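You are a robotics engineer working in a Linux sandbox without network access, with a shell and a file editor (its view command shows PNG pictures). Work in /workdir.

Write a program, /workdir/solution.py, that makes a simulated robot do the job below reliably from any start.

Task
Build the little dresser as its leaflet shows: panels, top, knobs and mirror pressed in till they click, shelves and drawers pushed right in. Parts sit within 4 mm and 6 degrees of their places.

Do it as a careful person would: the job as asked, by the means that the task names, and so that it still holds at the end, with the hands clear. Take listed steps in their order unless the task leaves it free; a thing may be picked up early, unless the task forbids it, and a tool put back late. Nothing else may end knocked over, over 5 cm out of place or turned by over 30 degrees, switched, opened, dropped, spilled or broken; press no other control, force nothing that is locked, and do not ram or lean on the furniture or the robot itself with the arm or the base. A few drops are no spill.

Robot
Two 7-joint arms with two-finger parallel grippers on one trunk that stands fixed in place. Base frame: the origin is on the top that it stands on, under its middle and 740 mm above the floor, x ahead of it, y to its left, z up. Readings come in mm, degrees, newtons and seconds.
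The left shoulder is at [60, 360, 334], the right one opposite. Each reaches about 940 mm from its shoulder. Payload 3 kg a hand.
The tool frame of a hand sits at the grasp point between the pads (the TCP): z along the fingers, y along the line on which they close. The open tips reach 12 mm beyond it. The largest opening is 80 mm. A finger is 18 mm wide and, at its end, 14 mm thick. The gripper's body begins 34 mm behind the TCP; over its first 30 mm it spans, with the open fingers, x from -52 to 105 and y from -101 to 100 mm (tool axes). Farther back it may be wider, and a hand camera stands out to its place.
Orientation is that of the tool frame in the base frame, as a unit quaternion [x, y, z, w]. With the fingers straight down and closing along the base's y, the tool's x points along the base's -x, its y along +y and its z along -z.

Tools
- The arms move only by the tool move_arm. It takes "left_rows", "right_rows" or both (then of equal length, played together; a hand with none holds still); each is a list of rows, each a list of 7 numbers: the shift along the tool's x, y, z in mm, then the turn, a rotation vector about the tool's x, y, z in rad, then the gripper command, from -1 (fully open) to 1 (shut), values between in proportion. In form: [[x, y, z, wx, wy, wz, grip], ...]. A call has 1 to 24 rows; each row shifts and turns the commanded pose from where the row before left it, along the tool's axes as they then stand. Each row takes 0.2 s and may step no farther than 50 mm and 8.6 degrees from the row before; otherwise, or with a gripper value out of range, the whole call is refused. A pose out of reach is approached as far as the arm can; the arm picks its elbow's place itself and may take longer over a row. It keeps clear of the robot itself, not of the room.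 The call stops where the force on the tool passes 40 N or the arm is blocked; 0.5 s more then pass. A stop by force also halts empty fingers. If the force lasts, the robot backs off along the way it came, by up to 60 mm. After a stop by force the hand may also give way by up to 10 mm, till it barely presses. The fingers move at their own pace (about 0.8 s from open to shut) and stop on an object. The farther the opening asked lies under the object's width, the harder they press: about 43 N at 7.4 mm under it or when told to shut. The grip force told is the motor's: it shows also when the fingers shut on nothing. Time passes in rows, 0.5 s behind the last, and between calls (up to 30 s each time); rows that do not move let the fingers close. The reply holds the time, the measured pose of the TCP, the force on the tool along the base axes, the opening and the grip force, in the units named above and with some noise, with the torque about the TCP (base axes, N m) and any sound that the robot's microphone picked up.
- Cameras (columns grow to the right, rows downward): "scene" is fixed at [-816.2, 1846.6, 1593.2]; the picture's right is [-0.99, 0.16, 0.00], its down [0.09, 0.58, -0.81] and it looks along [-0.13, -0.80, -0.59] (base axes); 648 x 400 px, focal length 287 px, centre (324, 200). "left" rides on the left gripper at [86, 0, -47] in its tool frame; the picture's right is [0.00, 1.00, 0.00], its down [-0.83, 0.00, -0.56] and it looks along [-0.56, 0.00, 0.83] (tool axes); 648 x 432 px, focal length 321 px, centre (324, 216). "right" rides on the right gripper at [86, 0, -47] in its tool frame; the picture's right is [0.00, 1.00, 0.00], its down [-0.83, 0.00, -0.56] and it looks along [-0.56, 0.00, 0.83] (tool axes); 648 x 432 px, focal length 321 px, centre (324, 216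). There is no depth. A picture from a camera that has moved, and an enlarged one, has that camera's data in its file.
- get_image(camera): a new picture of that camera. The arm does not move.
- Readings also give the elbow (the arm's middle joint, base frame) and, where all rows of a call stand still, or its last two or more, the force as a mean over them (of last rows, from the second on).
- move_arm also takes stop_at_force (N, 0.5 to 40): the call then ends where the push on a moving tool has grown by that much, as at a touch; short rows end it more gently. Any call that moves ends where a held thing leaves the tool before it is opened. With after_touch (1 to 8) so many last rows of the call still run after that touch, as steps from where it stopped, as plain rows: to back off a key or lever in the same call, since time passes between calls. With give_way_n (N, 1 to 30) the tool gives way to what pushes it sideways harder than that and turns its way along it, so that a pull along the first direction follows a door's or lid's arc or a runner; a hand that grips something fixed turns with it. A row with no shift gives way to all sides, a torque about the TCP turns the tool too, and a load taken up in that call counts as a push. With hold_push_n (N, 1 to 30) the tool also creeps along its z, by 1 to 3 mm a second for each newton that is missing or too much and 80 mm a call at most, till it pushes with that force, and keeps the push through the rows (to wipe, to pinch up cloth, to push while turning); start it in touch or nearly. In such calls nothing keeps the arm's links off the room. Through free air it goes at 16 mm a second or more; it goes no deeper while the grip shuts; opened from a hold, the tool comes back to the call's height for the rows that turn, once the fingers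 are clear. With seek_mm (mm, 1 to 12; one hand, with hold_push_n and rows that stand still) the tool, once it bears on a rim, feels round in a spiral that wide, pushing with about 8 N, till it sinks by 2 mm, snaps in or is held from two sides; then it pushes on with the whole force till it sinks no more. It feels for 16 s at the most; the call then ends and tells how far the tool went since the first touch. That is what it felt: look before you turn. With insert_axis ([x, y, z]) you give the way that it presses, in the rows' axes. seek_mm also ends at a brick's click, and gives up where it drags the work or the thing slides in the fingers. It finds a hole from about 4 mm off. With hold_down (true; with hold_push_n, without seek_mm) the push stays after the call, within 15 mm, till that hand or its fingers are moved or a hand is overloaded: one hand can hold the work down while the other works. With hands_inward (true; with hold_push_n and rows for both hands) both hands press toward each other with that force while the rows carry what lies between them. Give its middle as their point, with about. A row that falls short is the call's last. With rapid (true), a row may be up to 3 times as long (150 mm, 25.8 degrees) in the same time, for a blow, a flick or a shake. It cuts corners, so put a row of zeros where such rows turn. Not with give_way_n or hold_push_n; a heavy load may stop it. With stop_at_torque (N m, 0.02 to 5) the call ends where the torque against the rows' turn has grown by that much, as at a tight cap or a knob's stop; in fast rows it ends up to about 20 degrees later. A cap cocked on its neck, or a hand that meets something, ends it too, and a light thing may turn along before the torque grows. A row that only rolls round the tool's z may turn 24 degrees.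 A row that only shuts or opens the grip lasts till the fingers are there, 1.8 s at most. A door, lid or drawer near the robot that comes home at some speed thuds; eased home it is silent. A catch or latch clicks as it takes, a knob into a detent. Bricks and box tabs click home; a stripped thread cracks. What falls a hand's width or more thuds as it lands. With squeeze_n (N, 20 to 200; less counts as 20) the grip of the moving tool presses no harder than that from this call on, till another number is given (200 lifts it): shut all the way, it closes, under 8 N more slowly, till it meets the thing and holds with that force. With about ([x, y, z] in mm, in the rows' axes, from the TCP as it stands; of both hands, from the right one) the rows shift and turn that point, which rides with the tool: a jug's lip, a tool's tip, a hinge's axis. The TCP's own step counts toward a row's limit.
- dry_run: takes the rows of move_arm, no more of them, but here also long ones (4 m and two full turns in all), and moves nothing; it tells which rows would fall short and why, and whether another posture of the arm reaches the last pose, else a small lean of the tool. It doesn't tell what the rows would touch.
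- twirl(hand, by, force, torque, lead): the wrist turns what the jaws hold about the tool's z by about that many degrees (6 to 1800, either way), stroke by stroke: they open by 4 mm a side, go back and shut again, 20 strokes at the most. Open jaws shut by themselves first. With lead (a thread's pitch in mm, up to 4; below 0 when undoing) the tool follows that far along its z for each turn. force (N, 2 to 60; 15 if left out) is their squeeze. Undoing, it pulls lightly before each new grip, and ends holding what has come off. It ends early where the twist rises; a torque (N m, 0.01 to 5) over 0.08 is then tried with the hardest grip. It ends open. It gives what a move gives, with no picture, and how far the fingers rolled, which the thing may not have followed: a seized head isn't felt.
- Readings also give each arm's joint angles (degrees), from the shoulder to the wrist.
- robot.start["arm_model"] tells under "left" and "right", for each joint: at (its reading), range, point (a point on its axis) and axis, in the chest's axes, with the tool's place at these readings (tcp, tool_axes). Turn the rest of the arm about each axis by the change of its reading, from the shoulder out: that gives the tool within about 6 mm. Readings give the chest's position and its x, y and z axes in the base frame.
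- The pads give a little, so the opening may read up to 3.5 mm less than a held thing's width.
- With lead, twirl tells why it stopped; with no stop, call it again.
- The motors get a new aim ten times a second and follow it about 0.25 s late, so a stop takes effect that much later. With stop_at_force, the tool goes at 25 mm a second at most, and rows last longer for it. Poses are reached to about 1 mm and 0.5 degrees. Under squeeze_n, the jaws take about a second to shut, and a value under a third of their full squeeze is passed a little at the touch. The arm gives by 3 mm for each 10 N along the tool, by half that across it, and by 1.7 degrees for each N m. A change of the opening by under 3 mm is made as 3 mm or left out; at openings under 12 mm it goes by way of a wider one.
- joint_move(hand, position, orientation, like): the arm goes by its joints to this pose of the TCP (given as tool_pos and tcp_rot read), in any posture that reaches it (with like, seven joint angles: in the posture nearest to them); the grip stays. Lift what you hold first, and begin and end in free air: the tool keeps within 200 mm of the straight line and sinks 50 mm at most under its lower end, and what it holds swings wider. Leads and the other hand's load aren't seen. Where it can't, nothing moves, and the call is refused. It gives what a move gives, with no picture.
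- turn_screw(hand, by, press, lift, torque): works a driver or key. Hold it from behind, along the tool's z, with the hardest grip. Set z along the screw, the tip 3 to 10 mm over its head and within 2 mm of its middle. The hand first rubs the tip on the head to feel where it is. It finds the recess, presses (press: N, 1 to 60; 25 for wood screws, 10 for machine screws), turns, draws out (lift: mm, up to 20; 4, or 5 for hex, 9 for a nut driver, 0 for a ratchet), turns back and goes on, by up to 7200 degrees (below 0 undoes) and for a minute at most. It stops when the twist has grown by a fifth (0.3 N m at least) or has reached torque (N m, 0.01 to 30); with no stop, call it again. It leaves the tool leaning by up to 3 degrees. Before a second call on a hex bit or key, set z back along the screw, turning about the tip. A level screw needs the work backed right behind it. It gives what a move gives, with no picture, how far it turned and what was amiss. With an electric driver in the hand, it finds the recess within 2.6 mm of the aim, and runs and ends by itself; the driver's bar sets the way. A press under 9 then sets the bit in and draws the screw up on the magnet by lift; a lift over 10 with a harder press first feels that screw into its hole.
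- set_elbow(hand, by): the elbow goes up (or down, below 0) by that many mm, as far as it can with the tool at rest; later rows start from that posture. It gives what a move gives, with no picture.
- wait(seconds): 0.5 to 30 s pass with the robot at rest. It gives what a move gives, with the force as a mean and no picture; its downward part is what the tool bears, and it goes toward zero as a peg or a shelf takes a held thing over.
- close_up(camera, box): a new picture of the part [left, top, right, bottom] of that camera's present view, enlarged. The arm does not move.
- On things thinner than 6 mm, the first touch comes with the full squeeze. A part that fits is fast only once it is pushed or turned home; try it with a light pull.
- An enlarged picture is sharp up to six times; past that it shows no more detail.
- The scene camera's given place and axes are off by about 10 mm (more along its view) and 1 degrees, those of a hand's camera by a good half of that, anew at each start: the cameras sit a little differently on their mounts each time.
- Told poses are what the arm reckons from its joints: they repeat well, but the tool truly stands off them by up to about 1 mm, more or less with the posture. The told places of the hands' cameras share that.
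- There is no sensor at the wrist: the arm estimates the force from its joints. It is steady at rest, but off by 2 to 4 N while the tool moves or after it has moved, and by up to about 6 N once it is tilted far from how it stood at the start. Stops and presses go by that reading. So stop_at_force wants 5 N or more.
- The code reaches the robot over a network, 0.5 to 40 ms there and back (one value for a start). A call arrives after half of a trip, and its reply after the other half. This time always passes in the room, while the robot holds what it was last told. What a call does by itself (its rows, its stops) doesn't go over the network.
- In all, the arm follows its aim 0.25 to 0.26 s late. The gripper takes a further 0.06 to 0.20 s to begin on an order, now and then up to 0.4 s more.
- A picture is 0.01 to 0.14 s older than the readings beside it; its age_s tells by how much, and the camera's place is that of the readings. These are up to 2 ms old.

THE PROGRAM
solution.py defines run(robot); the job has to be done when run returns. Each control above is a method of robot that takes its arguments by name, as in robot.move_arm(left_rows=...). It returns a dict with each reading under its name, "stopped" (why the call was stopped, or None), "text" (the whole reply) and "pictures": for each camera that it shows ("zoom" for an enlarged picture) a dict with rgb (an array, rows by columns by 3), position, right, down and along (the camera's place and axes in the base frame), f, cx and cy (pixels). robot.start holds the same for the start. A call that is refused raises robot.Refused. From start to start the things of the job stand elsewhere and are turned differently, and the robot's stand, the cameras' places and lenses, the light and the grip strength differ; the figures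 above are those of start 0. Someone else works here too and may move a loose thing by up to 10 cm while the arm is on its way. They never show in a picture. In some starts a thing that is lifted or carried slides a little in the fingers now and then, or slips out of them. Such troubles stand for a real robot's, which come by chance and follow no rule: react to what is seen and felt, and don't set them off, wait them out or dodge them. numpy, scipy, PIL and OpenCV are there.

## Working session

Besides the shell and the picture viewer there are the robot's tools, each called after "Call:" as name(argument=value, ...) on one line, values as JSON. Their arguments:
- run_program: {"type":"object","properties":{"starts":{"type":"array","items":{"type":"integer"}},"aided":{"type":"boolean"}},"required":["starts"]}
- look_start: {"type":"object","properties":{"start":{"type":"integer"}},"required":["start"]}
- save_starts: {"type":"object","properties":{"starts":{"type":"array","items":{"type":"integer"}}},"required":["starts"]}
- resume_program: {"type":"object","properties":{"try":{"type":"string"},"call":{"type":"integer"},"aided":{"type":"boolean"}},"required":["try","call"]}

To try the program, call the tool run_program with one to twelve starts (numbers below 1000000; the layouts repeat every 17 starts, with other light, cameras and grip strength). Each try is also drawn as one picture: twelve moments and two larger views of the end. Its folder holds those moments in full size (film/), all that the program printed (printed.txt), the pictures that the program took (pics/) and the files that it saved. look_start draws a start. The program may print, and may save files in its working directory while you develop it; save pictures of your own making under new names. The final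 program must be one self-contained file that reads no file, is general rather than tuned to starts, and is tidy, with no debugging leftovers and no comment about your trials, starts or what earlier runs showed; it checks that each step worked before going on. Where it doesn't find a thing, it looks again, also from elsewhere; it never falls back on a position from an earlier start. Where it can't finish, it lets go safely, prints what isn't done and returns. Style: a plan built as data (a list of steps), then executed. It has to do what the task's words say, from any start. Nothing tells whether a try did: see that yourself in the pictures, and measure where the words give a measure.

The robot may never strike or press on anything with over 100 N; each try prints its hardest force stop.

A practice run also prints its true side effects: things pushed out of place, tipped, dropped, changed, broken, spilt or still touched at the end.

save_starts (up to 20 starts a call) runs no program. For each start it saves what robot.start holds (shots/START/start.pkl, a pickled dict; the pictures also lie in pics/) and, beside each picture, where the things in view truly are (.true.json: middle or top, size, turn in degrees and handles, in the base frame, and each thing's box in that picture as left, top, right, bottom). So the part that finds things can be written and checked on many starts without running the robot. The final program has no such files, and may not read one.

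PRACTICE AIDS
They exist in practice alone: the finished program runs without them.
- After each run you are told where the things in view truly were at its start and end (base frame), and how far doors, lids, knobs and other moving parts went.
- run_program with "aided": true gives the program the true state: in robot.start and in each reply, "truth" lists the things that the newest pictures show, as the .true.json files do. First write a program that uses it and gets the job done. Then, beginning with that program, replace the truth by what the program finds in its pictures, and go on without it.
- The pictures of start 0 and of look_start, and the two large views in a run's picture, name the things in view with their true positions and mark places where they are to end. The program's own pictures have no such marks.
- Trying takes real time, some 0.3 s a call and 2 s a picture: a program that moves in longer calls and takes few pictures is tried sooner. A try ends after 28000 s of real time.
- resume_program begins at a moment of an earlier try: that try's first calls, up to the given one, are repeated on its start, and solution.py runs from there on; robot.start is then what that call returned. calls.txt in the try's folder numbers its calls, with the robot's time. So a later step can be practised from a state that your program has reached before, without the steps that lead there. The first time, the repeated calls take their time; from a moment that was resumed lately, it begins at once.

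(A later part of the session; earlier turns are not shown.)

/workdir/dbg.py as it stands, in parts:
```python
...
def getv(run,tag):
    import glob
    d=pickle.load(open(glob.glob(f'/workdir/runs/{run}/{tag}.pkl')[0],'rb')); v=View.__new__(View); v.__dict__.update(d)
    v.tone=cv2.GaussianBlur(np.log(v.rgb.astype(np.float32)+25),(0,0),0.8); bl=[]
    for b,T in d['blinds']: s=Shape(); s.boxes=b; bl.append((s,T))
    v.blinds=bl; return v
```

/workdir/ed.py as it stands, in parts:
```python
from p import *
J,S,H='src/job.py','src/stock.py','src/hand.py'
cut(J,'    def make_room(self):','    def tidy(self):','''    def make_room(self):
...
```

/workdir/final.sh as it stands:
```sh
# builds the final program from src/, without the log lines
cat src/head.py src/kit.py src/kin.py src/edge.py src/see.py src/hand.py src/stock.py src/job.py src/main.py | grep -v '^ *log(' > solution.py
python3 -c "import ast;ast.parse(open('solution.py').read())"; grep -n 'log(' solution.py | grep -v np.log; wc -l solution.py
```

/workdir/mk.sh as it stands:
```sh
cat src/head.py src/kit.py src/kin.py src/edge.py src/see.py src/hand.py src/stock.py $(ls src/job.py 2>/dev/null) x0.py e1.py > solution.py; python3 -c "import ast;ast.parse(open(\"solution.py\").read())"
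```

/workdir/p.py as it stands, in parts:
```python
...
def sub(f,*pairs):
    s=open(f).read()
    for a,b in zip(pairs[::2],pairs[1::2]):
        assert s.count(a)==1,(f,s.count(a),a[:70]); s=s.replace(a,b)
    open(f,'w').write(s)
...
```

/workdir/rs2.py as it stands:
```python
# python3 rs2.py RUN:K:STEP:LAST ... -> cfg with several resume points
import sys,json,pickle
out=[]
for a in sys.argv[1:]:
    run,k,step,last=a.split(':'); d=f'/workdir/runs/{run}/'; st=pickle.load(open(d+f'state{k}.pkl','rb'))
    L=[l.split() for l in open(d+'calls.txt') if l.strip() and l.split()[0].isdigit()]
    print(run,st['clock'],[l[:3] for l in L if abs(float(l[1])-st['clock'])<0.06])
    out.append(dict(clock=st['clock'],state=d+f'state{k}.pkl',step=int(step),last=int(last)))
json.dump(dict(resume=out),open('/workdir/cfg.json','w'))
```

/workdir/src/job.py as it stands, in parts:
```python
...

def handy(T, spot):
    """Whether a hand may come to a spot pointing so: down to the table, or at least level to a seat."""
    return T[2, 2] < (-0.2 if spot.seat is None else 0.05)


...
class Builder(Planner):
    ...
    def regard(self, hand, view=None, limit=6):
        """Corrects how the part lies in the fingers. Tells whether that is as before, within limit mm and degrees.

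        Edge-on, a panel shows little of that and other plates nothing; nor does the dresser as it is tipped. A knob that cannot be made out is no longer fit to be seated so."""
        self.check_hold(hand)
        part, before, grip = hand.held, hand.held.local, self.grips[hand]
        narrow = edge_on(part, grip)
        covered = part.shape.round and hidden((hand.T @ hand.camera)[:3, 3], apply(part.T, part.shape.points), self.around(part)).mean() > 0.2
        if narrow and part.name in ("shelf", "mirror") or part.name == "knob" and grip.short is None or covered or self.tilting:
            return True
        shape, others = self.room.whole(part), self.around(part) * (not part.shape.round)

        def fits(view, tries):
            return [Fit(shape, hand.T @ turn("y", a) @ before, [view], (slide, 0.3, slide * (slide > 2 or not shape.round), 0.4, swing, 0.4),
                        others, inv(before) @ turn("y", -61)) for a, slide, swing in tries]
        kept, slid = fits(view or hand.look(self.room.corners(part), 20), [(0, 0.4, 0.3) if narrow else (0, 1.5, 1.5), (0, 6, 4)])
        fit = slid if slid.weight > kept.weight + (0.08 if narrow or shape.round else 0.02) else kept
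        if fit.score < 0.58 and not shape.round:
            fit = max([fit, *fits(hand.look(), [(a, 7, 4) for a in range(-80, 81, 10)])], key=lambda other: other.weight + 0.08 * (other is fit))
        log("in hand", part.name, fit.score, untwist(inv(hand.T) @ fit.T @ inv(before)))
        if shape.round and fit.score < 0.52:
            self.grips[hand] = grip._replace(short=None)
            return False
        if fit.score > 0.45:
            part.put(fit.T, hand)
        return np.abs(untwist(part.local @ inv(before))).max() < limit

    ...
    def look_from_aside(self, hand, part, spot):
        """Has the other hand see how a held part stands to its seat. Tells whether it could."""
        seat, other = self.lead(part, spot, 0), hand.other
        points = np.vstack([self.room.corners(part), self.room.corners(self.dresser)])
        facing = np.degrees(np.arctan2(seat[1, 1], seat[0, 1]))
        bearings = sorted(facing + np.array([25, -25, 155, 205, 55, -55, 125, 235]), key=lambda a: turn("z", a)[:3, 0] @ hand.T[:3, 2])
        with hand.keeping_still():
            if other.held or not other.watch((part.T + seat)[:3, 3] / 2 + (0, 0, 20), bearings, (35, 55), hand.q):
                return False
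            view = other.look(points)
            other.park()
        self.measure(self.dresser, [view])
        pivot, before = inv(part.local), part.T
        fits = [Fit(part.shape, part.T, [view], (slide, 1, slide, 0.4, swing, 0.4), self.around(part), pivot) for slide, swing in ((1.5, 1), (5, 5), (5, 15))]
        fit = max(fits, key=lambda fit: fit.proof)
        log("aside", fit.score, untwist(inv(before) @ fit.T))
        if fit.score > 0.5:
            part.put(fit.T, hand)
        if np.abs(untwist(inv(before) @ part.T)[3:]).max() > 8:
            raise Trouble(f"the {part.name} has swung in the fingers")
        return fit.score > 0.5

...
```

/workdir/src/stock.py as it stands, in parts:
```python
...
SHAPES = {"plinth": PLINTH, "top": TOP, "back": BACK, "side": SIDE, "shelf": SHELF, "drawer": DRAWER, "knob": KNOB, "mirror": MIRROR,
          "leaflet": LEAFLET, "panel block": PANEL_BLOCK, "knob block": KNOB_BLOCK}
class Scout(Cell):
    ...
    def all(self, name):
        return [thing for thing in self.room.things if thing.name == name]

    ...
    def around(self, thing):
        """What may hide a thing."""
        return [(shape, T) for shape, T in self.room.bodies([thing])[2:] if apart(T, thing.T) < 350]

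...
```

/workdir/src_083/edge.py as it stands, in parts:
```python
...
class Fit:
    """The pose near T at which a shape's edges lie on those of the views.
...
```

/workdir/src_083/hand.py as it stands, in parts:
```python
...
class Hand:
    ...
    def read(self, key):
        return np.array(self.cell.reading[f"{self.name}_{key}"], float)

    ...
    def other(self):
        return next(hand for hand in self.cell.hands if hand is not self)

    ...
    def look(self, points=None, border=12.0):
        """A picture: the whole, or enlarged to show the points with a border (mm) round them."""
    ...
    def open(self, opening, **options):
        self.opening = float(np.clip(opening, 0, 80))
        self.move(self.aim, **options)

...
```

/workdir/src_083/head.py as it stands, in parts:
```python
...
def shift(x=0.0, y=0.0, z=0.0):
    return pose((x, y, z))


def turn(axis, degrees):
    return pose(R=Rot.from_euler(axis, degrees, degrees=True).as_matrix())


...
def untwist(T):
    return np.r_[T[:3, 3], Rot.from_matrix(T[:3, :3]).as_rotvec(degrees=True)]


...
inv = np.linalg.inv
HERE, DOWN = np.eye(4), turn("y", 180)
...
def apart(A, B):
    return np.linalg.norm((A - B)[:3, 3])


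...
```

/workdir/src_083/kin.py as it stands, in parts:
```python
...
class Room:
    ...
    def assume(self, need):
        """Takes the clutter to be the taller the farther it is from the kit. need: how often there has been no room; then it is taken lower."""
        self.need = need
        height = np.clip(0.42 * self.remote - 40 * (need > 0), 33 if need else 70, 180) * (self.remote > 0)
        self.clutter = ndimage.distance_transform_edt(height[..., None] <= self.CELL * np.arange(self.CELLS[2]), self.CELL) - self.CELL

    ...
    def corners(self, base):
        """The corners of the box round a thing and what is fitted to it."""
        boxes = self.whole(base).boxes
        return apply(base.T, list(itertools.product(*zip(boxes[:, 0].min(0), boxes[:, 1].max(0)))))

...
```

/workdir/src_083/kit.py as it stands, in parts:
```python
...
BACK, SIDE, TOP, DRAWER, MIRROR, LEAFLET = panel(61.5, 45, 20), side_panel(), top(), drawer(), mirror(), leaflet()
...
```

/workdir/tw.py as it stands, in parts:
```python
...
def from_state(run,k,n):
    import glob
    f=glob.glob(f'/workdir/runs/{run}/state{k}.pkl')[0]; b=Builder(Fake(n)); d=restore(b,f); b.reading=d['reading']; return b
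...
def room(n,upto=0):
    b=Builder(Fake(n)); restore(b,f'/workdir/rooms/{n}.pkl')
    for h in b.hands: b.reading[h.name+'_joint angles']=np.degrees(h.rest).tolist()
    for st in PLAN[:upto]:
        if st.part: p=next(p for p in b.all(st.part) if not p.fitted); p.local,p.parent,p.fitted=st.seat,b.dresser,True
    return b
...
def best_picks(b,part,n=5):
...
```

View /workdir/pics/m1.png

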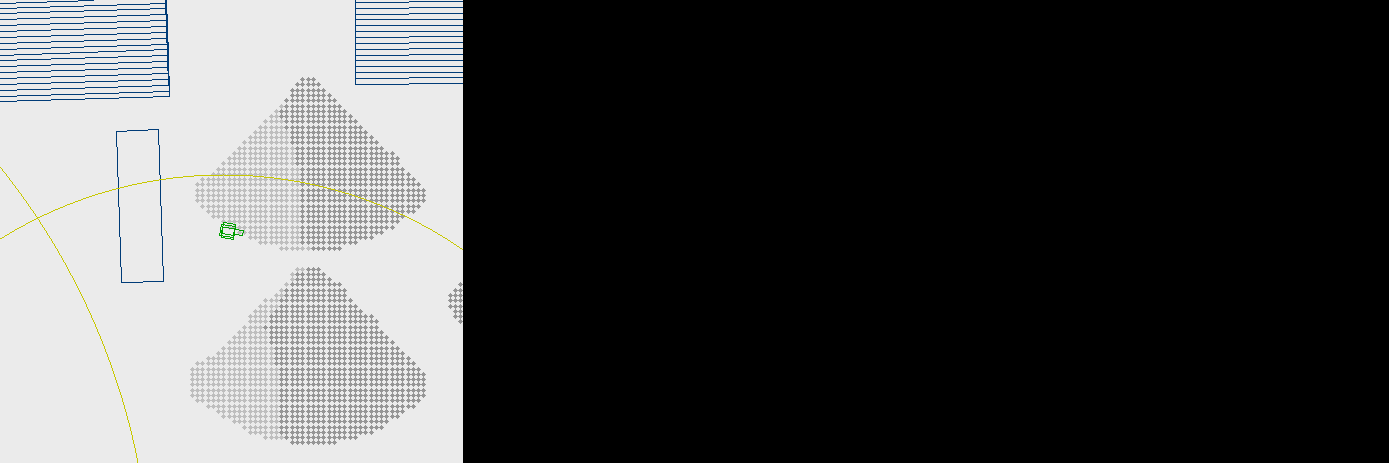

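```bash
cd /workdir && python3 - <<'E'
from p import *
sub('src/kin.py','''0.42 * self.remote - 40 * (need > 0), 33''','''0.42 * self.remote - (0, 40, 40, 70, 110)[need], 33''')
sub('src/job.py','''        def fits(view, tries):
            return [Fit(shape, hand.T @ turn("y", a) @ before, [view], (slide, 0.3, slide * (slide > 2 or not shape.round), 0.4, swing, 0.4),
                        others, inv(before) @ turn("y", -61)) for a, slide, swing in tries]
        kept, slid = fits(view or hand.look(self.room.corners(part), 20), [(0, 0.4, 0.3) if narrow else (0, 1.5, 1.5), (0, 6, 4)])
''','''        def fits(view, tries):
            return [Fit(shape, hand.T @ slip @ before, [view], (slide, 0.3, slide * (slide > 2 or not shape.round), 0.4, swing, 0.4),
                        others, inv(before) @ turn("y", -61)) for slip, slide, swing in tries]
        kept, slid = fits(view or hand.look(self.room.corners(part), 20), [(HERE, 0.4, 0.3) if narrow else (HERE, 1.5, 1.5), (HERE, 6, 4)])
''','''            fit = max([fit, *fits(hand.look(), [(a, 7, 4) for a in range(-80, 81, 10)])], key=lambda other: other.weight + 0.08 * (other is fit))
''','''            slips = sagging(hand.T) + [turn("y", a) for a in range(-80, 81, 10)]
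            fit = max([fit, *fits(hand.look(), [(slip, 7, 4) for slip in slips])], key=lambda other: other.weight + 0.08 * (other is fit))
''','''def handy(T, spot):''','''def sagging(T):
    """How a part may have slid down between the pads of a hand at T, in the tool's axes."""
    return [shift(*far * T[2, :3] * (-1, 0, -1)) for far in (10, 18, 26)]


def handy(T, spot):''',
'''        fits = [Fit(part.shape, part.T, [view], (slide, 1, slide, 0.4, swing, 0.4), self.around(part), pivot) for slide, swing in ((1.5, 1), (5, 5), (5, 15))]
''','''        tries = [(HERE, 1.5, 1), (HERE, 5, 5), (HERE, 5, 15)] + [(slip, 4, 4) for slip in sagging(hand.T)]
        fits = [Fit(part.shape, hand.T @ slip @ part.local, [view], (slide, 1, slide, 0.4, swing, 0.4), self.around(part), pivot) for slip, slide, swing in tries]
''')
E
cat > t30.py <<'E'
exec(open('off.py').read())
b=from_state('084_start94',14,94%17)
part=[p for p in b.all('knob') if not p.fitted][0]
for n in (3,4):
    b.room.assume(n); best_picks(b,part,7)
for n in (29,30,33,37,39,42,44,52):
    v=getv('084_start97',f'v{n:03d}')
    T=[T for m,T in v.model if m=='back'][0]; others=[(SHAPES[m],T) for m,T in v.model if m in SHAPES and m!='back' and apart(T,v.T)<500]
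    tool=v.blinds[0][1]@shift(y=-2.3); before=inv(tool)@T
    out=[]
    for slip in [HERE]+sagging(tool)+[turn('y',80)]:
        f=Fit(BACK,tool@slip@before,[v],(7,0.3,7,0.4,4,0.4),others,inv(before)@turn('y',-61)); o=untwist(inv(tool)@f.T@inv(before)); out.append(f'{f.score:.2f}/{f.weight:.2f} ({o[0]:.0f},{o[2]:.0f},{o[4]:.0f})')
    print(n,*out)
for n in (31,34,45):
    v=getv('084_start97',f'v{n:03d}')
    T=[T for m,T in v.model if m=='back'][0]; others=[(SHAPES[m],T) for m,T in v.model if m in SHAPES and m!='back' and apart(T,v.T)<500]
    out=[]
    for d in (0,10,18,26):
        f=Fit(BACK,shift(z=-d)@T,[v],(4,1,4,0.4,4,0.4),others,shift(z=104)); o=untwist(inv(T)@f.T); out.append(f'{f.score:.2f}/{f.proof:.0f} ({o[0]:.0f},{o[2]:.0f},{o[4]:.0f})')
    print(n,*out)
E
python3 t30.py
```

```text
knob [ 405.31 -370.25    8.  ] 0 fit; 20:-2.0 20:-2.0 20:-2.0 20:-2.0 20:-2.4 0:-4.5 0:-4.5
knob [ 405.31 -370.25    8.  ] 5 fit; 20:2.0LR 20:2.0LR 20:2.0LR 20:2.0LR 20:1.6LR 0:-0.5 0:-0.5
29 0.50/0.42 (-4,11,1) 0.56/0.47 (-3,21,0) 0.73/0.62 (-3,27,0) 0.73/0.62 (-3,27,-0) 0.57/0.35 (-5,4,77)
30 0.42/0.35 (-2,12,1) 0.32/0.26 (-9,17,-4) 0.72/0.62 (-1,30,1) 0.75/0.64 (-1,30,-1) 0.33/0.19 (-2,2,79)
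33 0.43/0.35 (-1,13,1) 0.41/0.34 (-1,20,-0) 0.67/0.57 (-1,30,1) 0.72/0.61 (-1,30,0) 0.65/0.39 (-2,6,79)
37 0.42/0.35 (-2,14,1) 0.51/0.42 (-1,10,1) 0.63/0.53 (0,30,0) 0.72/0.62 (0,31,0) 0.17/0.10 (-2,3,79)
39 0.47/0.38 (-1,4,1) 0.40/0.34 (-0,24,1) 0.72/0.61 (1,30,0) 0.70/0.60 (0,32,1) 0.55/0.35 (-7,9,76)
42 0.50/0.41 (-0,5,0) 0.49/0.41 (-0,22,1) 0.77/0.65 (1,30,-0) 0.68/0.58 (0,32,-0) 0.58/0.35 (-5,11,75)
44 0.57/0.46 (-0,5,1) 0.48/0.40 (0,21,-0) 0.77/0.65 (1,30,-0) 0.77/0.65 (1,30,-0) 0.62/0.37 (-5,4,78)
52 0.46/0.36 (-0,3,-0) 0.39/0.32 (0,20,0) 0.64/0.54 (-1,31,-0) 0.75/0.63 (-1,32,-0) 0.68/0.40 (-0,2,80)
31 0.47/1 (1,-6,0) 0.41/-3 (1,-5,-0) 0.78/35 (2,-29,-0) 0.78/36 (2,-29,-0)
34 0.58/9 (0,-0,0) 0.53/7 (0,-21,0) 0.53/7 (0,-21,0) 0.72/32 (1,-30,-0)
45 0.55/8 (-1,1,-0) 0.44/-1 (-1,-14,-0) 0.56/10 (-1,-19,-0) 0.74/34 (-1,-30,-0)
```

```bash
cd /workdir && python3 - <<'E'
from p import *
sub('src/job.py','for far in (10, 18, 26)]','for far in (10, 20, 29)]')
E
python3 rs2.py 084_start94:14:14:99 084_start97:1:1:1 && sh mk.sh
```

```text
084_start94 1112.7 [['890', '1112.7', 's'], ['891', '1112.7', 's']]
084_start97 122.9 [['87', '122.9', 's']]
```

Call:
resume_program(try="084_start94", call=891)

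```text
start 94: the program ran to its end; ended at 1349 s after 167 calls; force stops 0; side effects: none; picture: runs/085_start94/film.png
truly, at the start (base frame, mm): dresser plinth middle [247.0, 50.0, 9.0], turned -59.0 degrees; slide-in shelf middle [490.0, 270.0, 49.0], turned 6.0 degrees; slide-in shelf middle [494.0, 230.0, 49.0], turned 6.0 degrees; little drawer middle [263.0, -112.0, 19.0], turned 166.0 degrees; little drawer middle [415.0, -60.0, 19.0], turned 176.0 degrees; little drawer middle [238.0, -267.0, 19.0], turned 175.0 degrees; back panel middle [478.0, 393.0, 80.0], turned 6.0 degrees; side panel middle [482.0, 352.0, 80.0], turned -84.0 degrees; side panel middle [486.0, 311.0, 80.0], turned -84.0 degrees; dresser top middle [305.0, 320.0, 14.0], turned -27.0 degrees; drawer knob middle [482.0, -201.0, 8.0], turned 120.0 degrees; round mirror middle [498.0, 189.0, 57.0], turned 6.0 degrees; dresser leaflet middle [627.0, -95.0, 133.0], turned -88.0 degrees; knob block middle [427.0, -244.0, 9.0], turned -88.0 degrees; panel block middle [488.0, 291.0, 10.0], turned -84.0 degrees; white corner tray middle [469.0, -440.0, 15.0], turned -90.0 degrees
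truly, at the end (base frame, mm): dresser plinth middle [393.0, 80.0, 9.0], turned 90.0 degrees; slide-in shelf middle [396.0, 80.0, 100.0], turned 90.0 degrees; slide-in shelf middle [395.0, 79.0, 58.0], turned -90.0 degrees; little drawer middle [401.0, 81.0, 79.0], turned 90.0 degrees; little drawer middle [402.0, 80.0, 121.0], turned 90.0 degrees; little drawer middle [401.0, 81.0, 37.0], turned 90.0 degrees; back panel middle [349.0, 79.0, 79.0], turned 90.0 degrees; side panel middle [396.0, 139.0, 79.0], turned 90.0 degrees; side panel middle [396.0, 21.0, 79.0], turned -89.0 degrees; dresser top middle [393.0, 80.0, 154.0], turned 90.0 degrees; drawer knob middle [449.0, 80.0, 121.0], turned 90.0 degrees; drawer knob middle [448.0, 81.0, 79.0], turned -90.0 degrees; drawer knob middle [448.0, 81.0, 37.0], turned 90.0 degrees; round mirror middle [369.0, 80.0, 206.0], turned -89.0 degrees
press knob 3 in: no grip gets the knob to its place
press knob 3 in: no grip gets the knob to its place
press knob 3 in: no grip gets the knob to its place
press knob 3 in: no grip gets the knob to its place
stand the dresser up: the plinth has shifted
```

Call:
resume_program(try="084_start97", call=87)

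```text
start 97: the program ran to its end; ended at 165 s after 45 calls; force stops 0; side effects: none; picture: runs/086_start97/film.png
truly, at the start (base frame, mm): dresser plinth middle [308.0, 28.0, 9.0], turned -176.0 degrees; slide-in shelf middle [561.0, 278.0, 49.0], turned 10.0 degrees; slide-in shelf middle [568.0, 238.0, 49.0], turned 10.0 degrees; little drawer middle [444.0, -106.0, 19.0], turned 180.0 degrees; little drawer middle [220.0, -247.0, 19.0], turned -165.0 degrees; back panel middle [541.0, 400.0, 80.0], turned 10.0 degrees; side panel middle [548.0, 359.0, 80.0], turned -80.0 degrees; side panel middle [555.0, 319.0, 80.0], turned -80.0 degrees; dresser top middle [290.0, 281.0, 14.0], turned 31.0 degrees; drawer knob middle [440.0, -188.0, 8.0], turned 43.0 degrees; drawer knob middle [486.0, -313.0, 8.0], turned -3.0 degrees; round mirror middle [575.0, 198.0, 57.0], turned 10.0 degrees; dresser leaflet middle [631.0, -103.0, 133.0], turned -89.0 degrees; panel block middle [558.0, 299.0, 10.0], turned -80.0 degrees; knob block middle [424.0, -223.0, 9.0], turned -87.0 degrees; dish divider middle [265.0, 495.0, 35.0], turned -180.0 degrees
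truly, at the end (base frame, mm): dresser plinth middle [308.0, 28.0, 9.0], turned -177.0 degrees; slide-in shelf middle [561.0, 278.0, 49.0], turned 10.0 degrees; slide-in shelf middle [568.0, 238.0, 49.0], turned 10.0 degrees; little drawer middle [265.0, -123.0, 19.0], turned 177.0 degrees; little drawer middle [444.0, -106.0, 19.0], turned 180.0 degrees; little drawer middle [220.0, -247.0, 19.0], turned -165.0 degrees; back panel middle [310.0, -16.0, 79.0], turned 3.0 degrees; side panel middle [547.0, 359.0, 80.0], turned -80.0 degrees; side panel middle [554.0, 319.0, 80.0], turned -80.0 degrees; dresser top middle [290.0, 281.0, 14.0], turned 31.0 degrees; drawer knob middle [440.0, -188.0, 8.0], turned 43.0 degrees; round mirror middle [575.0, 198.0, 57.0], turned 10.0 degrees; knob block middle [424.0, -223.0, 9.0], turned -87.0 degrees; dresser leaflet middle [631.0, -103.0, 133.0], turned -89.0 degrees; panel block middle [558.0, 299.0, 10.0], turned -80.0 degrees
```

```bash
cd /workdir && for d in runs/08[34]_*; do awk -v n=$(basename $d) '/^== 15/{f=1} /^== 17/{f=0} f&&/^grip plinth/{h=$3} f&&/^tipped/{t=$0;g=1;next} f&&g&&/^measure/{m=$3" "$4" "$5" "$9;g=0} f&&/^front/{o=o" "$6} END{print n,h,t,m,"|",o}' $d/log.txt; done
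```

```text
083_start79 right tipped [-3.0 -2.4 4.4] 0.92 [-7.8 1.8 -0.1] |  3.78 0.66 0.27 2.87 1.02 0.24
083_start80 right tipped [-5.8 -5.1 9.2] 0.90 [-8.2 -1.0 -0.1] |  1.18 0.85 0.71
083_start81 right tipped [-4.8 0.5 2.4] 0.89 [-2.1 -0.2 -0.2] |  0.83 0.74 0.44
083_start82 right tipped [-4.5 -1.3 1.9] 0.91 [-8.5 1.8 -0.1] |  2.28 0.34 0.54
083_start83 right tipped [-3.0 1.2 0.6] 0.88 [-2.1 -0.1 0.3] |  0.94 0.62 0.20
083_start84 left tipped [5.0 1.6 2.0] 0.92 [0.9 0.6 0.3] |  1.32 0.76 0.44
083_start85 right tipped [-7.0 -2.5 0.0] 0.90 [-5.8 -0.7 -0.3] |  1.43 0.79 0.33
083_start86 left tipped [-8.0 -2.5 7.3] 0.90 [-7.3 -11.7 0.1] |  1.45 0.64 0.56
083_start87 right tipped [-1.4 0.9 4.7] 0.91 [-2.0 0.3 -0.1] |  0.98 0.70 0.36
083_start88 right tipped [-0.7 4.9 4.1] 0.90 [-1.0 1.4 0.2] |  1.23 0.70 0.56
083_start89 left tipped [4.8 -1.0 3.1] 0.93 [2.6 -2.6 -0.1] |  1.22 0.86 0.65
083_start90 right tipped [-0.4 -5.4 2.3] 0.92 [-4.8 -0.1 -0.1] |  1.52 0.99 0.66
084_start100 right tipped [-2.3 0.4 3.7] 0.90 [-2.1 2.0 0.4] |  0.99 0.63 0.27
084_start101 left tipped [0.7 -4.6 1.4] 0.91 [-0.2 -2.0 -0.1] |  1.06 0.67 0.55
084_start102 right tipped [1.4 2.7 2.4] 0.88 [-1.3 2.1 0.2] |  0.80 0.48 0.28
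084_start91 right tipped [-5.5 -5.5 7.9] 0.89 [-9.9 -1.4 -0.2] |  0.66 0.58 0.73
084_start92 right tipped [-1.4 1.5 6.4] 0.93 [0.5 -0.6 -0.1] |  0.85 0.48 0.06
084_start93 right tipped [-7.7 -4.2 3.4] 0.89 [-10.5 0.8 0.1] |  0.95 0.92 0.73
084_start94    | 
084_start95 right tipped [-3.3 -1.0 4.3] 0.88 [-4.9 -0.1 0.1] |  1.14 0.72 0.55
084_start96 right tipped [-2.9 -0.3 2.6] 0.89 [-7.6 0.6 0.1] |  0.87 0.82 0.15
084_start97 right tipped [-5.2 -0.4 5.7] 0.85 [-1.3 -0.7 -0.1] |  1.28 0.78 0.53
084_start98 right tipped [-1.1 0.2 6.7] 0.90 [-1.1 -0.7 -0.2] |  1.02 0.70 0.51
084_start99 left tipped [-2.3 -1.2 3.2] 0.89 [-2.9 -0.6 -0.1] |  1.27 0.74 0.17
```

```bash
cd /workdir && echo '{"last":99}' > cfg.json && sh mk.sh && rm -rf src_087 && cp -r src src_087 && df -h . | tail -1
```

```text
/dev/vda        252G   21G   62G  25% /
```

Call:
run_program(starts=[103,104,105,106,107,108,109,110,111,112,113,114])

```text
start 103: the program ran to its end; ended at 1089 s after 905 calls; force stops 0; side effects: none; picture: runs/087_start103/film.png
truly, at the start (base frame, mm): dresser plinth middle [408.0, 27.0, 9.0], turned -28.0 degrees; slide-in shelf middle [530.0, 276.0, 49.0], turned -13.0 degrees; slide-in shelf middle [520.0, 236.0, 49.0], turned -13.0 degrees; little drawer middle [226.0, -44.0, 19.0], turned 151.0 degrees; little drawer middle [420.0, -149.0, 19.0], turned 171.0 degrees; little drawer middle [216.0, -211.0, 19.0], turned 163.0 degrees; back panel middle [558.0, 395.0, 80.0], turned -13.0 degrees; side panel middle [549.0, 356.0, 80.0], turned -103.0 degrees; side panel middle [539.0, 316.0, 80.0], turned -103.0 degrees; dresser top middle [362.0, 309.0, 14.0], turned 87.0 degrees; drawer knob middle [523.0, -260.0, 8.0], turned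 110.0 degrees; round mirror middle [511.0, 196.0, 57.0], turned -13.0 degrees; panel block middle [535.0, 296.0, 10.0], turned -103.0 degrees; dresser leaflet middle [644.0, -65.0, 133.0], turned -90.0 degrees; dish divider middle [265.0, 495.0, 35.0], turned -180.0 degrees; knob block middle [427.0, -241.0, 9.0], turned -89.0 degrees
truly, at the end (base frame, mm): dresser plinth middle [414.0, 79.0, 9.0], turned 91.0 degrees; slide-in shelf middle [417.0, 79.0, 100.0], turned 90.0 degrees; slide-in shelf middle [417.0, 80.0, 58.0], turned -90.0 degrees; little drawer middle [422.0, 80.0, 121.0], turned 91.0 degrees; little drawer middle [422.0, 79.0, 79.0], turned 91.0 degrees; little drawer middle [422.0, 80.0, 37.0], turned 91.0 degrees; back panel middle [370.0, 79.0, 79.0], turned 90.0 degrees; side panel middle [418.0, 20.0, 79.0], turned -89.0 degrees; side panel middle [416.0, 138.0, 79.0], turned -89.0 degrees; dresser top middle [414.0, 79.0, 154.0], turned 90.0 degrees; drawer knob middle [469.0, 81.0, 37.0], turned -89.0 degrees; drawer knob middle [469.0, 79.0, 79.0], turned -89.0 degrees; round mirror middle [390.0, 79.0, 206.0], turned -90.0 degrees

start 104: the program ran to its end; ended at 1102 s after 920 calls; force stops 0; side effects: none; picture: runs/087_start104/film.png
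truly, at the start (base frame, mm): dresser plinth middle [301.0, 79.0, 9.0], turned 1.0 degrees; slide-in shelf middle [512.0, 288.0, 49.0], turned 19.0 degrees; slide-in shelf middle [526.0, 250.0, 49.0], turned 19.0 degrees; little drawer middle [430.0, -75.0, 19.0], turned 177.0 degrees; little drawer middle [237.0, -247.0, 19.0], turned 170.0 degrees; back panel middle [471.0, 404.0, 80.0], turned 19.0 degrees; side panel middle [485.0, 366.0, 80.0], turned -71.0 degrees; side panel middle [499.0, 327.0, 80.0], turned -71.0 degrees; dresser top middle [302.0, 274.0, 14.0], turned 79.0 degrees; round mirror middle [539.0, 211.0, 57.0], turned 19.0 degrees; dresser leaflet middle [620.0, -88.0, 133.0], turned -91.0 degrees; panel block middle [505.0, 308.0, 10.0], turned -71.0 degrees; knob block middle [422.0, -205.0, 9.0], turned -83.0 degrees; dish divider middle [265.0, 495.0, 35.0], turned -180.0 degrees; dish divider middle [265.0, 535.0, 35.0], turned -180.0 degrees; dish divider middle [265.0, 575.0, 35.0], turned -180.0 degrees
truly, at the end (base frame, mm): dresser plinth middle [427.0, 102.0, 54.0], turned 90.0 degrees; slide-in shelf middle [336.0, 102.0, 57.0], turned 90.0 degrees; slide-in shelf middle [378.0, 102.0, 57.0], turned 90.0 degrees; little drawer middle [355.0, 101.0, 62.0], turned 90.0 degrees; little drawer middle [315.0, 102.0, 62.0], turned 90.0 degrees; little drawer middle [399.0, 101.0, 62.0], turned 90.0 degrees; side panel middle [357.0, 160.0, 57.0], turned -90.0 degrees; side panel middle [357.0, 42.0, 57.0], turned -90.0 degrees; dresser top middle [282.0, 101.0, 54.0], turned 90.0 degrees; drawer knob middle [355.0, 101.0, 109.0], turned 20.0 degrees; drawer knob middle [387.0, 25.0, 8.0], turned -123.0 degrees; round mirror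 middle [539.0, 211.0, 57.0], turned 19.0 degrees
push drawer 2 in: the left arm does not get there
press knob 3 in: no grip gets the knob to its place
press knob 3 in: the left arm was stopped on its way
press knob 3 in: the knob is not where it was
press knob 3 in: no grip gets the knob to its place
press knob 3 in: no grip gets the knob to its place
press knob 3 in: no grip gets the knob to its place
press knob 3 in: no grip gets the knob to its place
FAILED 14

start 105: the program ran to its end; ended at 1484 s after 1279 calls; force stops 0; side effects: none; picture: runs/087_start105/film.png
truly, at the start (base frame, mm): dresser plinth middle [233.0, 89.0, 9.0], turned -98.0 degrees; slide-in shelf middle [446.0, 232.0, 49.0], turned -4.0 degrees; slide-in shelf middle [443.0, 191.0, 49.0], turned -4.0 degrees; little drawer middle [200.0, -77.0, 19.0], turned -175.0 degrees; little drawer middle [442.0, -46.0, 19.0], turned 166.0 degrees; little drawer middle [210.0, -226.0, 19.0], turned -152.0 degrees; back panel middle [455.0, 355.0, 80.0], turned -4.0 degrees; side panel middle [452.0, 314.0, 80.0], turned -94.0 degrees; side panel middle [449.0, 273.0, 80.0], turned -94.0 degrees; dresser top middle [278.0, 278.0, 14.0], turned -78.0 degrees; drawer knob middle [463.0, -270.0, 8.0], turned -90.0 degrees; round mirror middle [440.0, 150.0, 57.0], turned -4.0 degrees; dresser leaflet middle [641.0, -52.0, 133.0], turned -89.0 degrees; panel block middle [447.0, 252.0, 10.0], turned -94.0 degrees; knob block middle [430.0, -230.0, 9.0], turned -90.0 degrees; dish divider middle [265.0, 495.0, 35.0], turned -180.0 degrees
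truly, at the end (base frame, mm): dresser plinth middle [336.0, 63.0, 9.0], turned 74.0 degrees; slide-in shelf middle [338.0, 62.0, 58.0], turned 74.0 degrees; little drawer middle [344.0, 61.0, 121.0], turned 73.0 degrees; little drawer middle [343.0, 61.0, 79.0], turned 74.0 degrees; little drawer middle [343.0, 61.0, 37.0], turned 74.0 degrees; back panel middle [294.0, 75.0, 79.0], turned 74.0 degrees; side panel middle [356.0, 118.0, 79.0], turned 74.0 degrees; side panel middle [322.0, 5.0, 79.0], turned -106.0 degrees; dresser top middle [336.0, 63.0, 154.0], turned 74.0 degrees; drawer knob middle [389.0, 47.0, 37.0], turned -106.0 degrees; drawer knob middle [390.0, 47.0, 121.0], turned -107.0 degrees; drawer knob middle [389.0, 48.0, 79.0], turned 74.0 degrees; round mirror middle [313.0, 69.0, 206.0], turned 73.0 degrees
press knob 3 in: the knob has slid in the fingers
press knob 3 in: the knob has slid in the fingers
press knob 3 in: the knob has slid in the fingers
press knob 3 in: the knob has slid in the fingers
press knob 3 in: the knob has slid in the fingers
press knob 3 in: the knob has slid in the fingers

start 106: the program ran to its end; ended at 1289 s after 1054 calls; force stops 0; side effects: none; picture: runs/087_start106/film.png
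truly, at the start (base frame, mm): dresser plinth middle [341.0, 461.0, 9.0], turned 151.0 degrees; slide-in shelf middle [498.0, 671.0, 49.0], turned -8.0 degrees; slide-in shelf middle [492.0, 630.0, 49.0], turned -8.0 degrees; little drawer middle [236.0, 303.0, 19.0], turned 180.0 degrees; little drawer middle [445.0, 301.0, 19.0], turned 179.0 degrees; little drawer middle [284.0, 149.0, 19.0], turned -179.0 degrees; back panel middle [514.0, 793.0, 80.0], turned -8.0 degrees; side panel middle [509.0, 752.0, 80.0], turned -98.0 degrees; side panel middle [503.0, 712.0, 80.0], turned -98.0 degrees; dresser top middle [183.0, 661.0, 14.0], turned -104.0 degrees; round mirror middle [487.0, 590.0, 57.0], turned -8.0 degrees; dish divider middle [265.0, 895.0, 35.0], turned -180.0 degrees; brush cup middle [155.0, 907.0, 23.0], turned -90.0 degrees; dish divider middle [265.0, 935.0, 35.0], turned -180.0 degrees; brush cup middle [80.0, 907.0, 23.0], turned -90.0 degrees; dish divider middle [265.0, 975.0, 35.0], turned -180.0 degrees
truly, at the end (base frame, mm): dresser plinth middle [167.0, 780.0, 9.0], turned -104.0 degrees; little drawer middle [159.0, 782.0, 79.0], turned -104.0 degrees; little drawer middle [159.0, 783.0, 121.0], turned -104.0 degrees; little drawer middle [160.0, 783.0, 37.0], turned -104.0 degrees; side panel middle [150.0, 724.0, 79.0], turned -104.0 degrees; side panel middle [179.0, 838.0, 79.0], turned 76.0 degrees; dresser top middle [167.0, 780.0, 154.0], turned -104.0 degrees; round mirror middle [190.0, 774.0, 206.0], turned 76.0 degrees
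press knob 2 in: the knob is not between the fingers
press knob 2 in: the knob is not where it was
press knob 3 in: no grip gets the knob to its place

start 107: the program ran to its end; ended at 1236 s after 1039 calls; force stops 0; side effects: none; picture: runs/087_start107/film.png
truly, at the start (base frame, mm): dresser plinth middle [319.0, 146.0, 9.0], turned -29.0 degrees; slide-in shelf middle [460.0, 395.0, 49.0], turned 29.0 degrees; slide-in shelf middle [480.0, 359.0, 49.0], turned 29.0 degrees; little drawer middle [423.0, 1.0, 19.0], turned -176.0 degrees; little drawer middle [256.0, -136.0, 19.0], turned -179.0 degrees; back panel middle [401.0, 503.0, 80.0], turned 29.0 degrees; side panel middle [421.0, 467.0, 80.0], turned -61.0 degrees; side panel middle [440.0, 431.0, 80.0], turned -61.0 degrees; dresser top middle [233.0, 455.0, 14.0], turned 167.0 degrees; round mirror middle [499.0, 323.0, 57.0], turned 29.0 degrees; dresser leaflet middle [622.0, 15.0, 133.0], turned -88.0 degrees; panel block middle [450.0, 413.0, 10.0], turned -61.0 degrees; dish divider middle [265.0, 595.0, 35.0], turned -180.0 degrees; dish divider middle [265.0, 635.0, 35.0], turned -180.0 degrees; dish divider middle [265.0, 675.0, 35.0], turned -180.0 degrees; divider block middle [265.0, 655.0, 9.0], turned -90.0 degrees
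truly, at the end (base frame, mm): dresser plinth middle [392.0, 139.0, 9.0], turned 91.0 degrees; little drawer middle [400.0, 140.0, 37.0], turned 91.0 degrees; back panel middle [348.0, 138.0, 79.0], turned 91.0 degrees; side panel middle [394.0, 198.0, 79.0], turned -89.0 degrees; side panel middle [396.0, 80.0, 79.0], turned -89.0 degrees; dresser top middle [392.0, 139.0, 154.0], turned 91.0 degrees; drawer knob middle [448.0, 141.0, 37.0], turned -89.0 degrees; round mirror middle [368.0, 138.0, 206.0], turned -89.0 degrees
press knob 3 in: the knob is not where it was

start 108: the program ran to its end; ended at 1209 s after 994 calls; force stops 0; side effects: none; picture: runs/087_start108/film.png
truly, at the start (base frame, mm): dresser plinth middle [295.0, 139.0, 9.0], turned -120.0 degrees; slide-in shelf middle [495.0, 375.0, 49.0], turned -1.0 degrees; slide-in shelf middle [494.0, 334.0, 49.0], turned -1.0 degrees; little drawer middle [425.0, -14.0, 19.0], turned -180.0 degrees; little drawer middle [256.0, -163.0, 19.0], turned 174.0 degrees; back panel middle [497.0, 498.0, 80.0], turned -1.0 degrees; side panel middle [497.0, 457.0, 80.0], turned -91.0 degrees; side panel middle [496.0, 416.0, 80.0], turned -91.0 degrees; dresser top middle [265.0, 412.0, 14.0], turned 26.0 degrees; round mirror middle [494.0, 293.0, 57.0], turned -1.0 degrees; dresser leaflet middle [626.0, 31.0, 133.0], turned -90.0 degrees; dish divider middle [265.0, 595.0, 35.0], turned -180.0 degrees; dish divider middle [265.0, 635.0, 35.0], turned -180.0 degrees; panel block middle [495.0, 396.0, 10.0], turned -91.0 degrees; dish divider middle [265.0, 675.0, 35.0], turned -180.0 degrees; divider block middle [265.0, 655.0, 9.0], turned -90.0 degrees
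truly, at the end (base frame, mm): dresser plinth middle [357.0, 140.0, 9.0], turned 89.0 degrees; slide-in shelf middle [359.0, 141.0, 100.0], turned -90.0 degrees; slide-in shelf middle [359.0, 140.0, 58.0], turned -90.0 degrees; little drawer middle [364.0, 141.0, 37.0], turned 89.0 degrees; back panel middle [313.0, 141.0, 79.0], turned 90.0 degrees; side panel middle [360.0, 199.0, 79.0], turned 90.0 degrees; side panel middle [359.0, 81.0, 79.0], turned 89.0 degrees; dresser top middle [357.0, 140.0, 154.0], turned 90.0 degrees; round mirror middle [333.0, 140.0, 206.0], turned -91.0 degrees
push drawer 1 in: the drawer is not between the fingers
push drawer 1 in: the drawer is not where it was

start 109: the program ran to its end; ended at 1125 s after 943 calls; force stops 0; side effects: none; picture: runs/087_start109/film.png
truly, at the start (base frame, mm): dresser plinth middle [238.0, 113.0, 9.0], turned 44.0 degrees; slide-in shelf middle [441.0, 237.0, 49.0], turned -3.0 degrees; slide-in shelf middle [439.0, 196.0, 49.0], turned -3.0 degrees; little drawer middle [200.0, -88.0, 19.0], turned 155.0 degrees; little drawer middle [420.0, -116.0, 19.0], turned -178.0 degrees; little drawer middle [228.0, -253.0, 19.0], turned 167.0 degrees; back panel middle [447.0, 360.0, 80.0], turned -3.0 degrees; side panel middle [445.0, 319.0, 80.0], turned -93.0 degrees; side panel middle [443.0, 278.0, 80.0], turned -93.0 degrees; dresser top middle [233.0, 328.0, 14.0], turned -71.0 degrees; drawer knob middle [446.0, -243.0, 20.0], turned -92.0 degrees; drawer knob middle [477.0, -292.0, 8.0], turned -1.0 degrees; round mirror middle [438.0, 155.0, 57.0], turned -3.0 degrees; dresser leaflet middle [646.0, -77.0, 133.0], turned -91.0 degrees; dish divider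 middle [265.0, 495.0, 35.0], turned -180.0 degrees; panel block middle [442.0, 257.0, 10.0], turned -93.0 degrees
truly, at the end (base frame, mm): dresser plinth middle [400.0, 20.0, 9.0], turned -90.0 degrees; slide-in shelf middle [397.0, 20.0, 58.0], turned -90.0 degrees; slide-in shelf middle [397.0, 21.0, 100.0], turned -90.0 degrees; little drawer middle [392.0, 21.0, 79.0], turned -90.0 degrees; little drawer middle [392.0, 20.0, 121.0], turned -90.0 degrees; little drawer middle [392.0, 21.0, 37.0], turned -90.0 degrees; back panel middle [444.0, 20.0, 79.0], turned 90.0 degrees; side panel middle [397.0, -39.0, 79.0], turned 90.0 degrees; side panel middle [396.0, 79.0, 79.0], turned -90.0 degrees; dresser top middle [400.0, 20.0, 154.0], turned -90.0 degrees; drawer knob middle [344.0, 20.0, 37.0], turned -90.0 degrees; drawer knob middle [344.0, 21.0, 79.0], turned 90.0 degrees; drawer knob middle [344.0, 20.0, 121.0], turned 90.0 degrees; round mirror middle [424.0, 20.0, 206.0], turned 90.0 degrees
press the mirror in: no grip gets the mirror to its place

start 110: the program ran to its end; ended at 1221 s after 1028 calls; force stops 0; side effects: none; picture: runs/087_start110/film.png
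truly, at the start (base frame, mm): dresser plinth middle [373.0, 94.0, 9.0], turned 28.0 degrees; slide-in shelf middle [465.0, 300.0, 49.0], turned 15.0 degrees; slide-in shelf middle [476.0, 260.0, 49.0], turned 15.0 degrees; little drawer middle [264.0, -89.0, 19.0], turned 149.0 degrees; little drawer middle [436.0, -121.0, 19.0], turned 177.0 degrees; little drawer middle [229.0, -240.0, 19.0], turned -157.0 degrees; back panel middle [434.0, 419.0, 80.0], turned 15.0 degrees; side panel middle [445.0, 379.0, 80.0], turned -75.0 degrees; side panel middle [455.0, 340.0, 80.0], turned -75.0 degrees; dresser top middle [262.0, 284.0, 14.0], turned -22.0 degrees; drawer knob middle [382.0, -291.0, 8.0], turned -76.0 degrees; drawer knob middle [408.0, -192.0, 8.0], turned 178.0 degrees; drawer knob middle [475.0, -296.0, 8.0], turned 108.0 degrees; round mirror middle [486.0, 221.0, 57.0], turned 15.0 degrees; dresser leaflet middle [628.0, -66.0, 133.0], turned -89.0 degrees; panel block middle [460.0, 320.0, 10.0], turned -75.0 degrees
truly, at the end (base frame, mm): dresser plinth middle [411.0, 43.0, 9.0], turned 74.0 degrees; slide-in shelf middle [415.0, 41.0, 100.0], turned 74.0 degrees; slide-in shelf middle [414.0, 42.0, 58.0], turned 74.0 degrees; little drawer middle [419.0, 41.0, 79.0], turned 74.0 degrees; little drawer middle [419.0, 41.0, 121.0], turned 74.0 degrees; little drawer middle [419.0, 41.0, 37.0], turned 74.0 degrees; back panel middle [369.0, 55.0, 79.0], turned 74.0 degrees; side panel middle [398.0, -15.0, 79.0], turned -106.0 degrees; dresser top middle [411.0, 43.0, 154.0], turned 74.0 degrees; drawer knob middle [465.0, 28.0, 37.0], turned -106.0 degrees; drawer knob middle [465.0, 28.0, 79.0], turned 74.0 degrees; drawer knob middle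 [465.0, 27.0, 121.0], turned 74.0 degrees; round mirror middle [388.0, 49.0, 206.0], turned -107.0 degrees

start 111: the program ran to its end; ended at 1130 s after 949 calls; force stops 0; side effects: none; picture: runs/087_start111/film.png
truly, at the start (base frame, mm): slide-in shelf middle [490.0, 270.0, 49.0], turned 6.0 degrees; slide-in shelf middle [494.0, 230.0, 49.0], turned 6.0 degrees; little drawer middle [263.0, -112.0, 19.0], turned 166.0 degrees; little drawer middle [415.0, -60.0, 19.0], turned 176.0 degrees; little drawer middle [238.0, -267.0, 19.0], turned 175.0 degrees; back panel middle [478.0, 393.0, 80.0], turned 6.0 degrees; side panel middle [482.0, 352.0, 80.0], turned -84.0 degrees; side panel middle [486.0, 311.0, 80.0], turned -84.0 degrees; dresser top middle [305.0, 320.0, 14.0], turned -27.0 degrees; drawer knob middle [482.0, -201.0, 8.0], turned 120.0 degrees; round mirror middle [498.0, 189.0, 57.0], turned 6.0 degrees; dresser leaflet middle [627.0, -95.0, 133.0], turned -88.0 degrees; panel block middle [488.0, 291.0, 10.0], turned -84.0 degrees; dish divider middle [265.0, 495.0, 35.0], turned -180.0 degrees; dish divider middle [265.0, 535.0, 35.0], turned -180.0 degrees; knob block middle [427.0, -244.0, 9.0], turned -88.0 degrees
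truly, at the end (base frame, mm): dresser plinth middle [431.0, 80.0, 9.0], turned 89.0 degrees; slide-in shelf middle [434.0, 80.0, 58.0], turned -90.0 degrees; little drawer middle [438.0, 81.0, 37.0], turned 90.0 degrees; little drawer middle [438.0, 79.0, 121.0], turned 89.0 degrees; little drawer middle [438.0, 80.0, 79.0], turned 89.0 degrees; back panel middle [387.0, 81.0, 79.0], turned 90.0 degrees; side panel middle [434.0, 139.0, 79.0], turned 89.0 degrees; side panel middle [433.0, 21.0, 79.0], turned -90.0 degrees; dresser top middle [431.0, 80.0, 154.0], turned 90.0 degrees; drawer knob middle [486.0, 80.0, 37.0], turned -91.0 degrees; drawer knob middle [486.0, 79.0, 79.0], turned -91.0 degrees; round mirror middle [407.0, 81.0, 206.0], turned -90.0 degrees
press knob 2 in: no grip gets the knob to its place

start 112: the program ran to its end; ended at 1210 s after 1025 calls; force stops 0; side effects: none; picture: runs/087_start112/film.png
truly, at the start (base frame, mm): dresser plinth middle [393.0, 31.0, 9.0], turned -24.0 degrees; slide-in shelf middle [493.0, 295.0, 49.0], turned -6.0 degrees; slide-in shelf middle [488.0, 254.0, 49.0], turned -6.0 degrees; little drawer middle [411.0, -113.0, 19.0], turned -179.0 degrees; little drawer middle [199.0, -208.0, 19.0], turned 149.0 degrees; back panel middle [506.0, 417.0, 80.0], turned -6.0 degrees; side panel middle [502.0, 377.0, 80.0], turned -96.0 degrees; side panel middle [497.0, 336.0, 80.0], turned -96.0 degrees; dresser top middle [305.0, 214.0, 14.0], turned 17.0 degrees; round mirror middle [484.0, 214.0, 57.0], turned -6.0 degrees; dresser leaflet middle [623.0, -62.0, 133.0], turned -92.0 degrees; panel block middle [495.0, 316.0, 10.0], turned -96.0 degrees; dish divider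 middle [265.0, 495.0, 35.0], turned -180.0 degrees; dish divider middle [265.0, 535.0, 35.0], turned -180.0 degrees; knob block middle [420.0, -212.0, 9.0], turned -86.0 degrees; dish divider middle [265.0, 575.0, 35.0], turned -180.0 degrees
truly, at the end (base frame, mm): dresser plinth middle [421.0, 80.0, 9.0], turned -90.0 degrees; slide-in shelf middle [418.0, 79.0, 58.0], turned -90.0 degrees; slide-in shelf middle [419.0, 80.0, 100.0], turned 90.0 degrees; little drawer middle [414.0, 80.0, 121.0], turned -90.0 degrees; little drawer middle [414.0, 80.0, 79.0], turned -90.0 degrees; little drawer middle [414.0, 79.0, 37.0], turned -90.0 degrees; back panel middle [465.0, 79.0, 79.0], turned -90.0 degrees; side panel middle [418.0, 139.0, 79.0], turned 90.0 degrees; side panel middle [418.0, 21.0, 79.0], turned -90.0 degrees; dresser top middle [421.0, 80.0, 154.0], turned -90.0 degrees; drawer knob middle [366.0, 80.0, 79.0], turned -90.0 degrees; drawer knob middle [366.0, 79.0, 37.0], turned 90.0 degrees; drawer knob middle [366.0, 81.0, 121.0], turned 90.0 degrees; round mirror middle [445.0, 80.0, 206.0], turned 89.0 degrees
press the right side in: the side has slid in the fingers
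press the mirror in: no grip gets the mirror to its place

start 113: the program ran to its end; ended at 1103 s after 935 calls; force stops 0; side effects: none; picture: runs/087_start113/film.png
truly, at the start (base frame, mm): dresser plinth middle [425.0, 92.0, 9.0], turned 173.0 degrees; slide-in shelf middle [492.0, 293.0, 49.0], turned 10.0 degrees; slide-in shelf middle [499.0, 253.0, 49.0], turned 10.0 degrees; little drawer middle [441.0, -81.0, 19.0], turned 173.0 degrees; little drawer middle [184.0, -165.0, 19.0], turned -152.0 degrees; back panel middle [470.0, 414.0, 80.0], turned 10.0 degrees; side panel middle [477.0, 374.0, 80.0], turned -80.0 degrees; side panel middle [484.0, 334.0, 80.0], turned -80.0 degrees; dresser top middle [209.0, 195.0, 14.0], turned -72.0 degrees; drawer knob middle [455.0, -269.0, 8.0], turned 76.0 degrees; round mirror middle [506.0, 213.0, 57.0], turned 10.0 degrees; dresser leaflet middle [644.0, -65.0, 133.0], turned -90.0 degrees; panel block middle [488.0, 314.0, 10.0], turned -80.0 degrees; dish divider middle [265.0, 495.0, 35.0], turned -180.0 degrees; dish divider middle [265.0, 535.0, 35.0], turned -180.0 degrees; knob block middle [430.0, -230.0, 9.0], turned -90.0 degrees
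truly, at the end (base frame, mm): dresser plinth middle [439.0, 59.0, 9.0], turned 90.0 degrees; slide-in shelf middle [441.0, 58.0, 58.0], turned 90.0 degrees; slide-in shelf middle [441.0, 59.0, 100.0], turned 90.0 degrees; little drawer middle [446.0, 59.0, 37.0], turned 90.0 degrees; little drawer middle [446.0, 59.0, 121.0], turned 90.0 degrees; little drawer middle [446.0, 59.0, 79.0], turned 90.0 degrees; back panel middle [395.0, 59.0, 79.0], turned -90.0 degrees; side panel middle [441.0, 118.0, 79.0], turned 90.0 degrees; side panel middle [442.0, 0.0, 79.0], turned 90.0 degrees; dresser top middle [439.0, 59.0, 154.0], turned 90.0 degrees; drawer knob middle [494.0, 59.0, 121.0], turned -90.0 degrees; drawer knob middle [494.0, 59.0, 79.0], turned 90.0 degrees; drawer knob middle [494.0, 59.0, 37.0], turned 90.0 degrees; round mirror middle [415.0, 59.0, 206.0], turned -90.0 degrees

start 114: the program ran to its end; ended at 1327 s after 1127 calls; force stops 0; side effects: none; picture: runs/087_start114/film.png
truly, at the start (base frame, mm): dresser plinth middle [308.0, 28.0, 9.0], turned -176.0 degrees; slide-in shelf middle [561.0, 279.0, 49.0], turned 10.0 degrees; slide-in shelf middle [568.0, 238.0, 49.0], turned 10.0 degrees; little drawer middle [265.0, -123.0, 19.0], turned 177.0 degrees; little drawer middle [444.0, -106.0, 19.0], turned 180.0 degrees; little drawer middle [221.0, -247.0, 19.0], turned -165.0 degrees; back panel middle [541.0, 400.0, 80.0], turned 10.0 degrees; side panel middle [548.0, 360.0, 80.0], turned -80.0 degrees; side panel middle [554.0, 319.0, 80.0], turned -80.0 degrees; dresser top middle [289.0, 281.0, 14.0], turned 31.0 degrees; drawer knob middle [486.0, -313.0, 8.0], turned -3.0 degrees; round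 mirror middle [575.0, 198.0, 57.0], turned 10.0 degrees; dresser leaflet middle [631.0, -103.0, 133.0], turned -89.0 degrees; panel block middle [558.0, 299.0, 10.0], turned -80.0 degrees; knob block middle [424.0, -223.0, 9.0], turned -87.0 degrees; white corner tray middle [469.0, -440.0, 15.0], turned -90.0 degrees
truly, at the end (base frame, mm): dresser plinth middle [380.0, 60.0, 9.0], turned 90.0 degrees; slide-in shelf middle [383.0, 60.0, 100.0], turned -90.0 degrees; little drawer middle [388.0, 60.0, 79.0], turned 90.0 degrees; little drawer middle [388.0, 60.0, 121.0], turned 90.0 degrees; little drawer middle [388.0, 60.0, 37.0], turned 90.0 degrees; back panel middle [336.0, 60.0, 79.0], turned -90.0 degrees; side panel middle [383.0, 119.0, 79.0], turned 91.0 degrees; side panel middle [384.0, 1.0, 79.0], turned 90.0 degrees; dresser top middle [380.0, 60.0, 154.0], turned 90.0 degrees; drawer knob middle [436.0, 60.0, 37.0], turned -90.0 degrees; drawer knob middle [436.0, 61.0, 79.0], turned 90.0 degrees; drawer knob middle [436.0, 60.0, 121.0], turned -90.0 degrees; round mirror middle [356.0, 60.0, 206.0], turned 90.0 degrees
```

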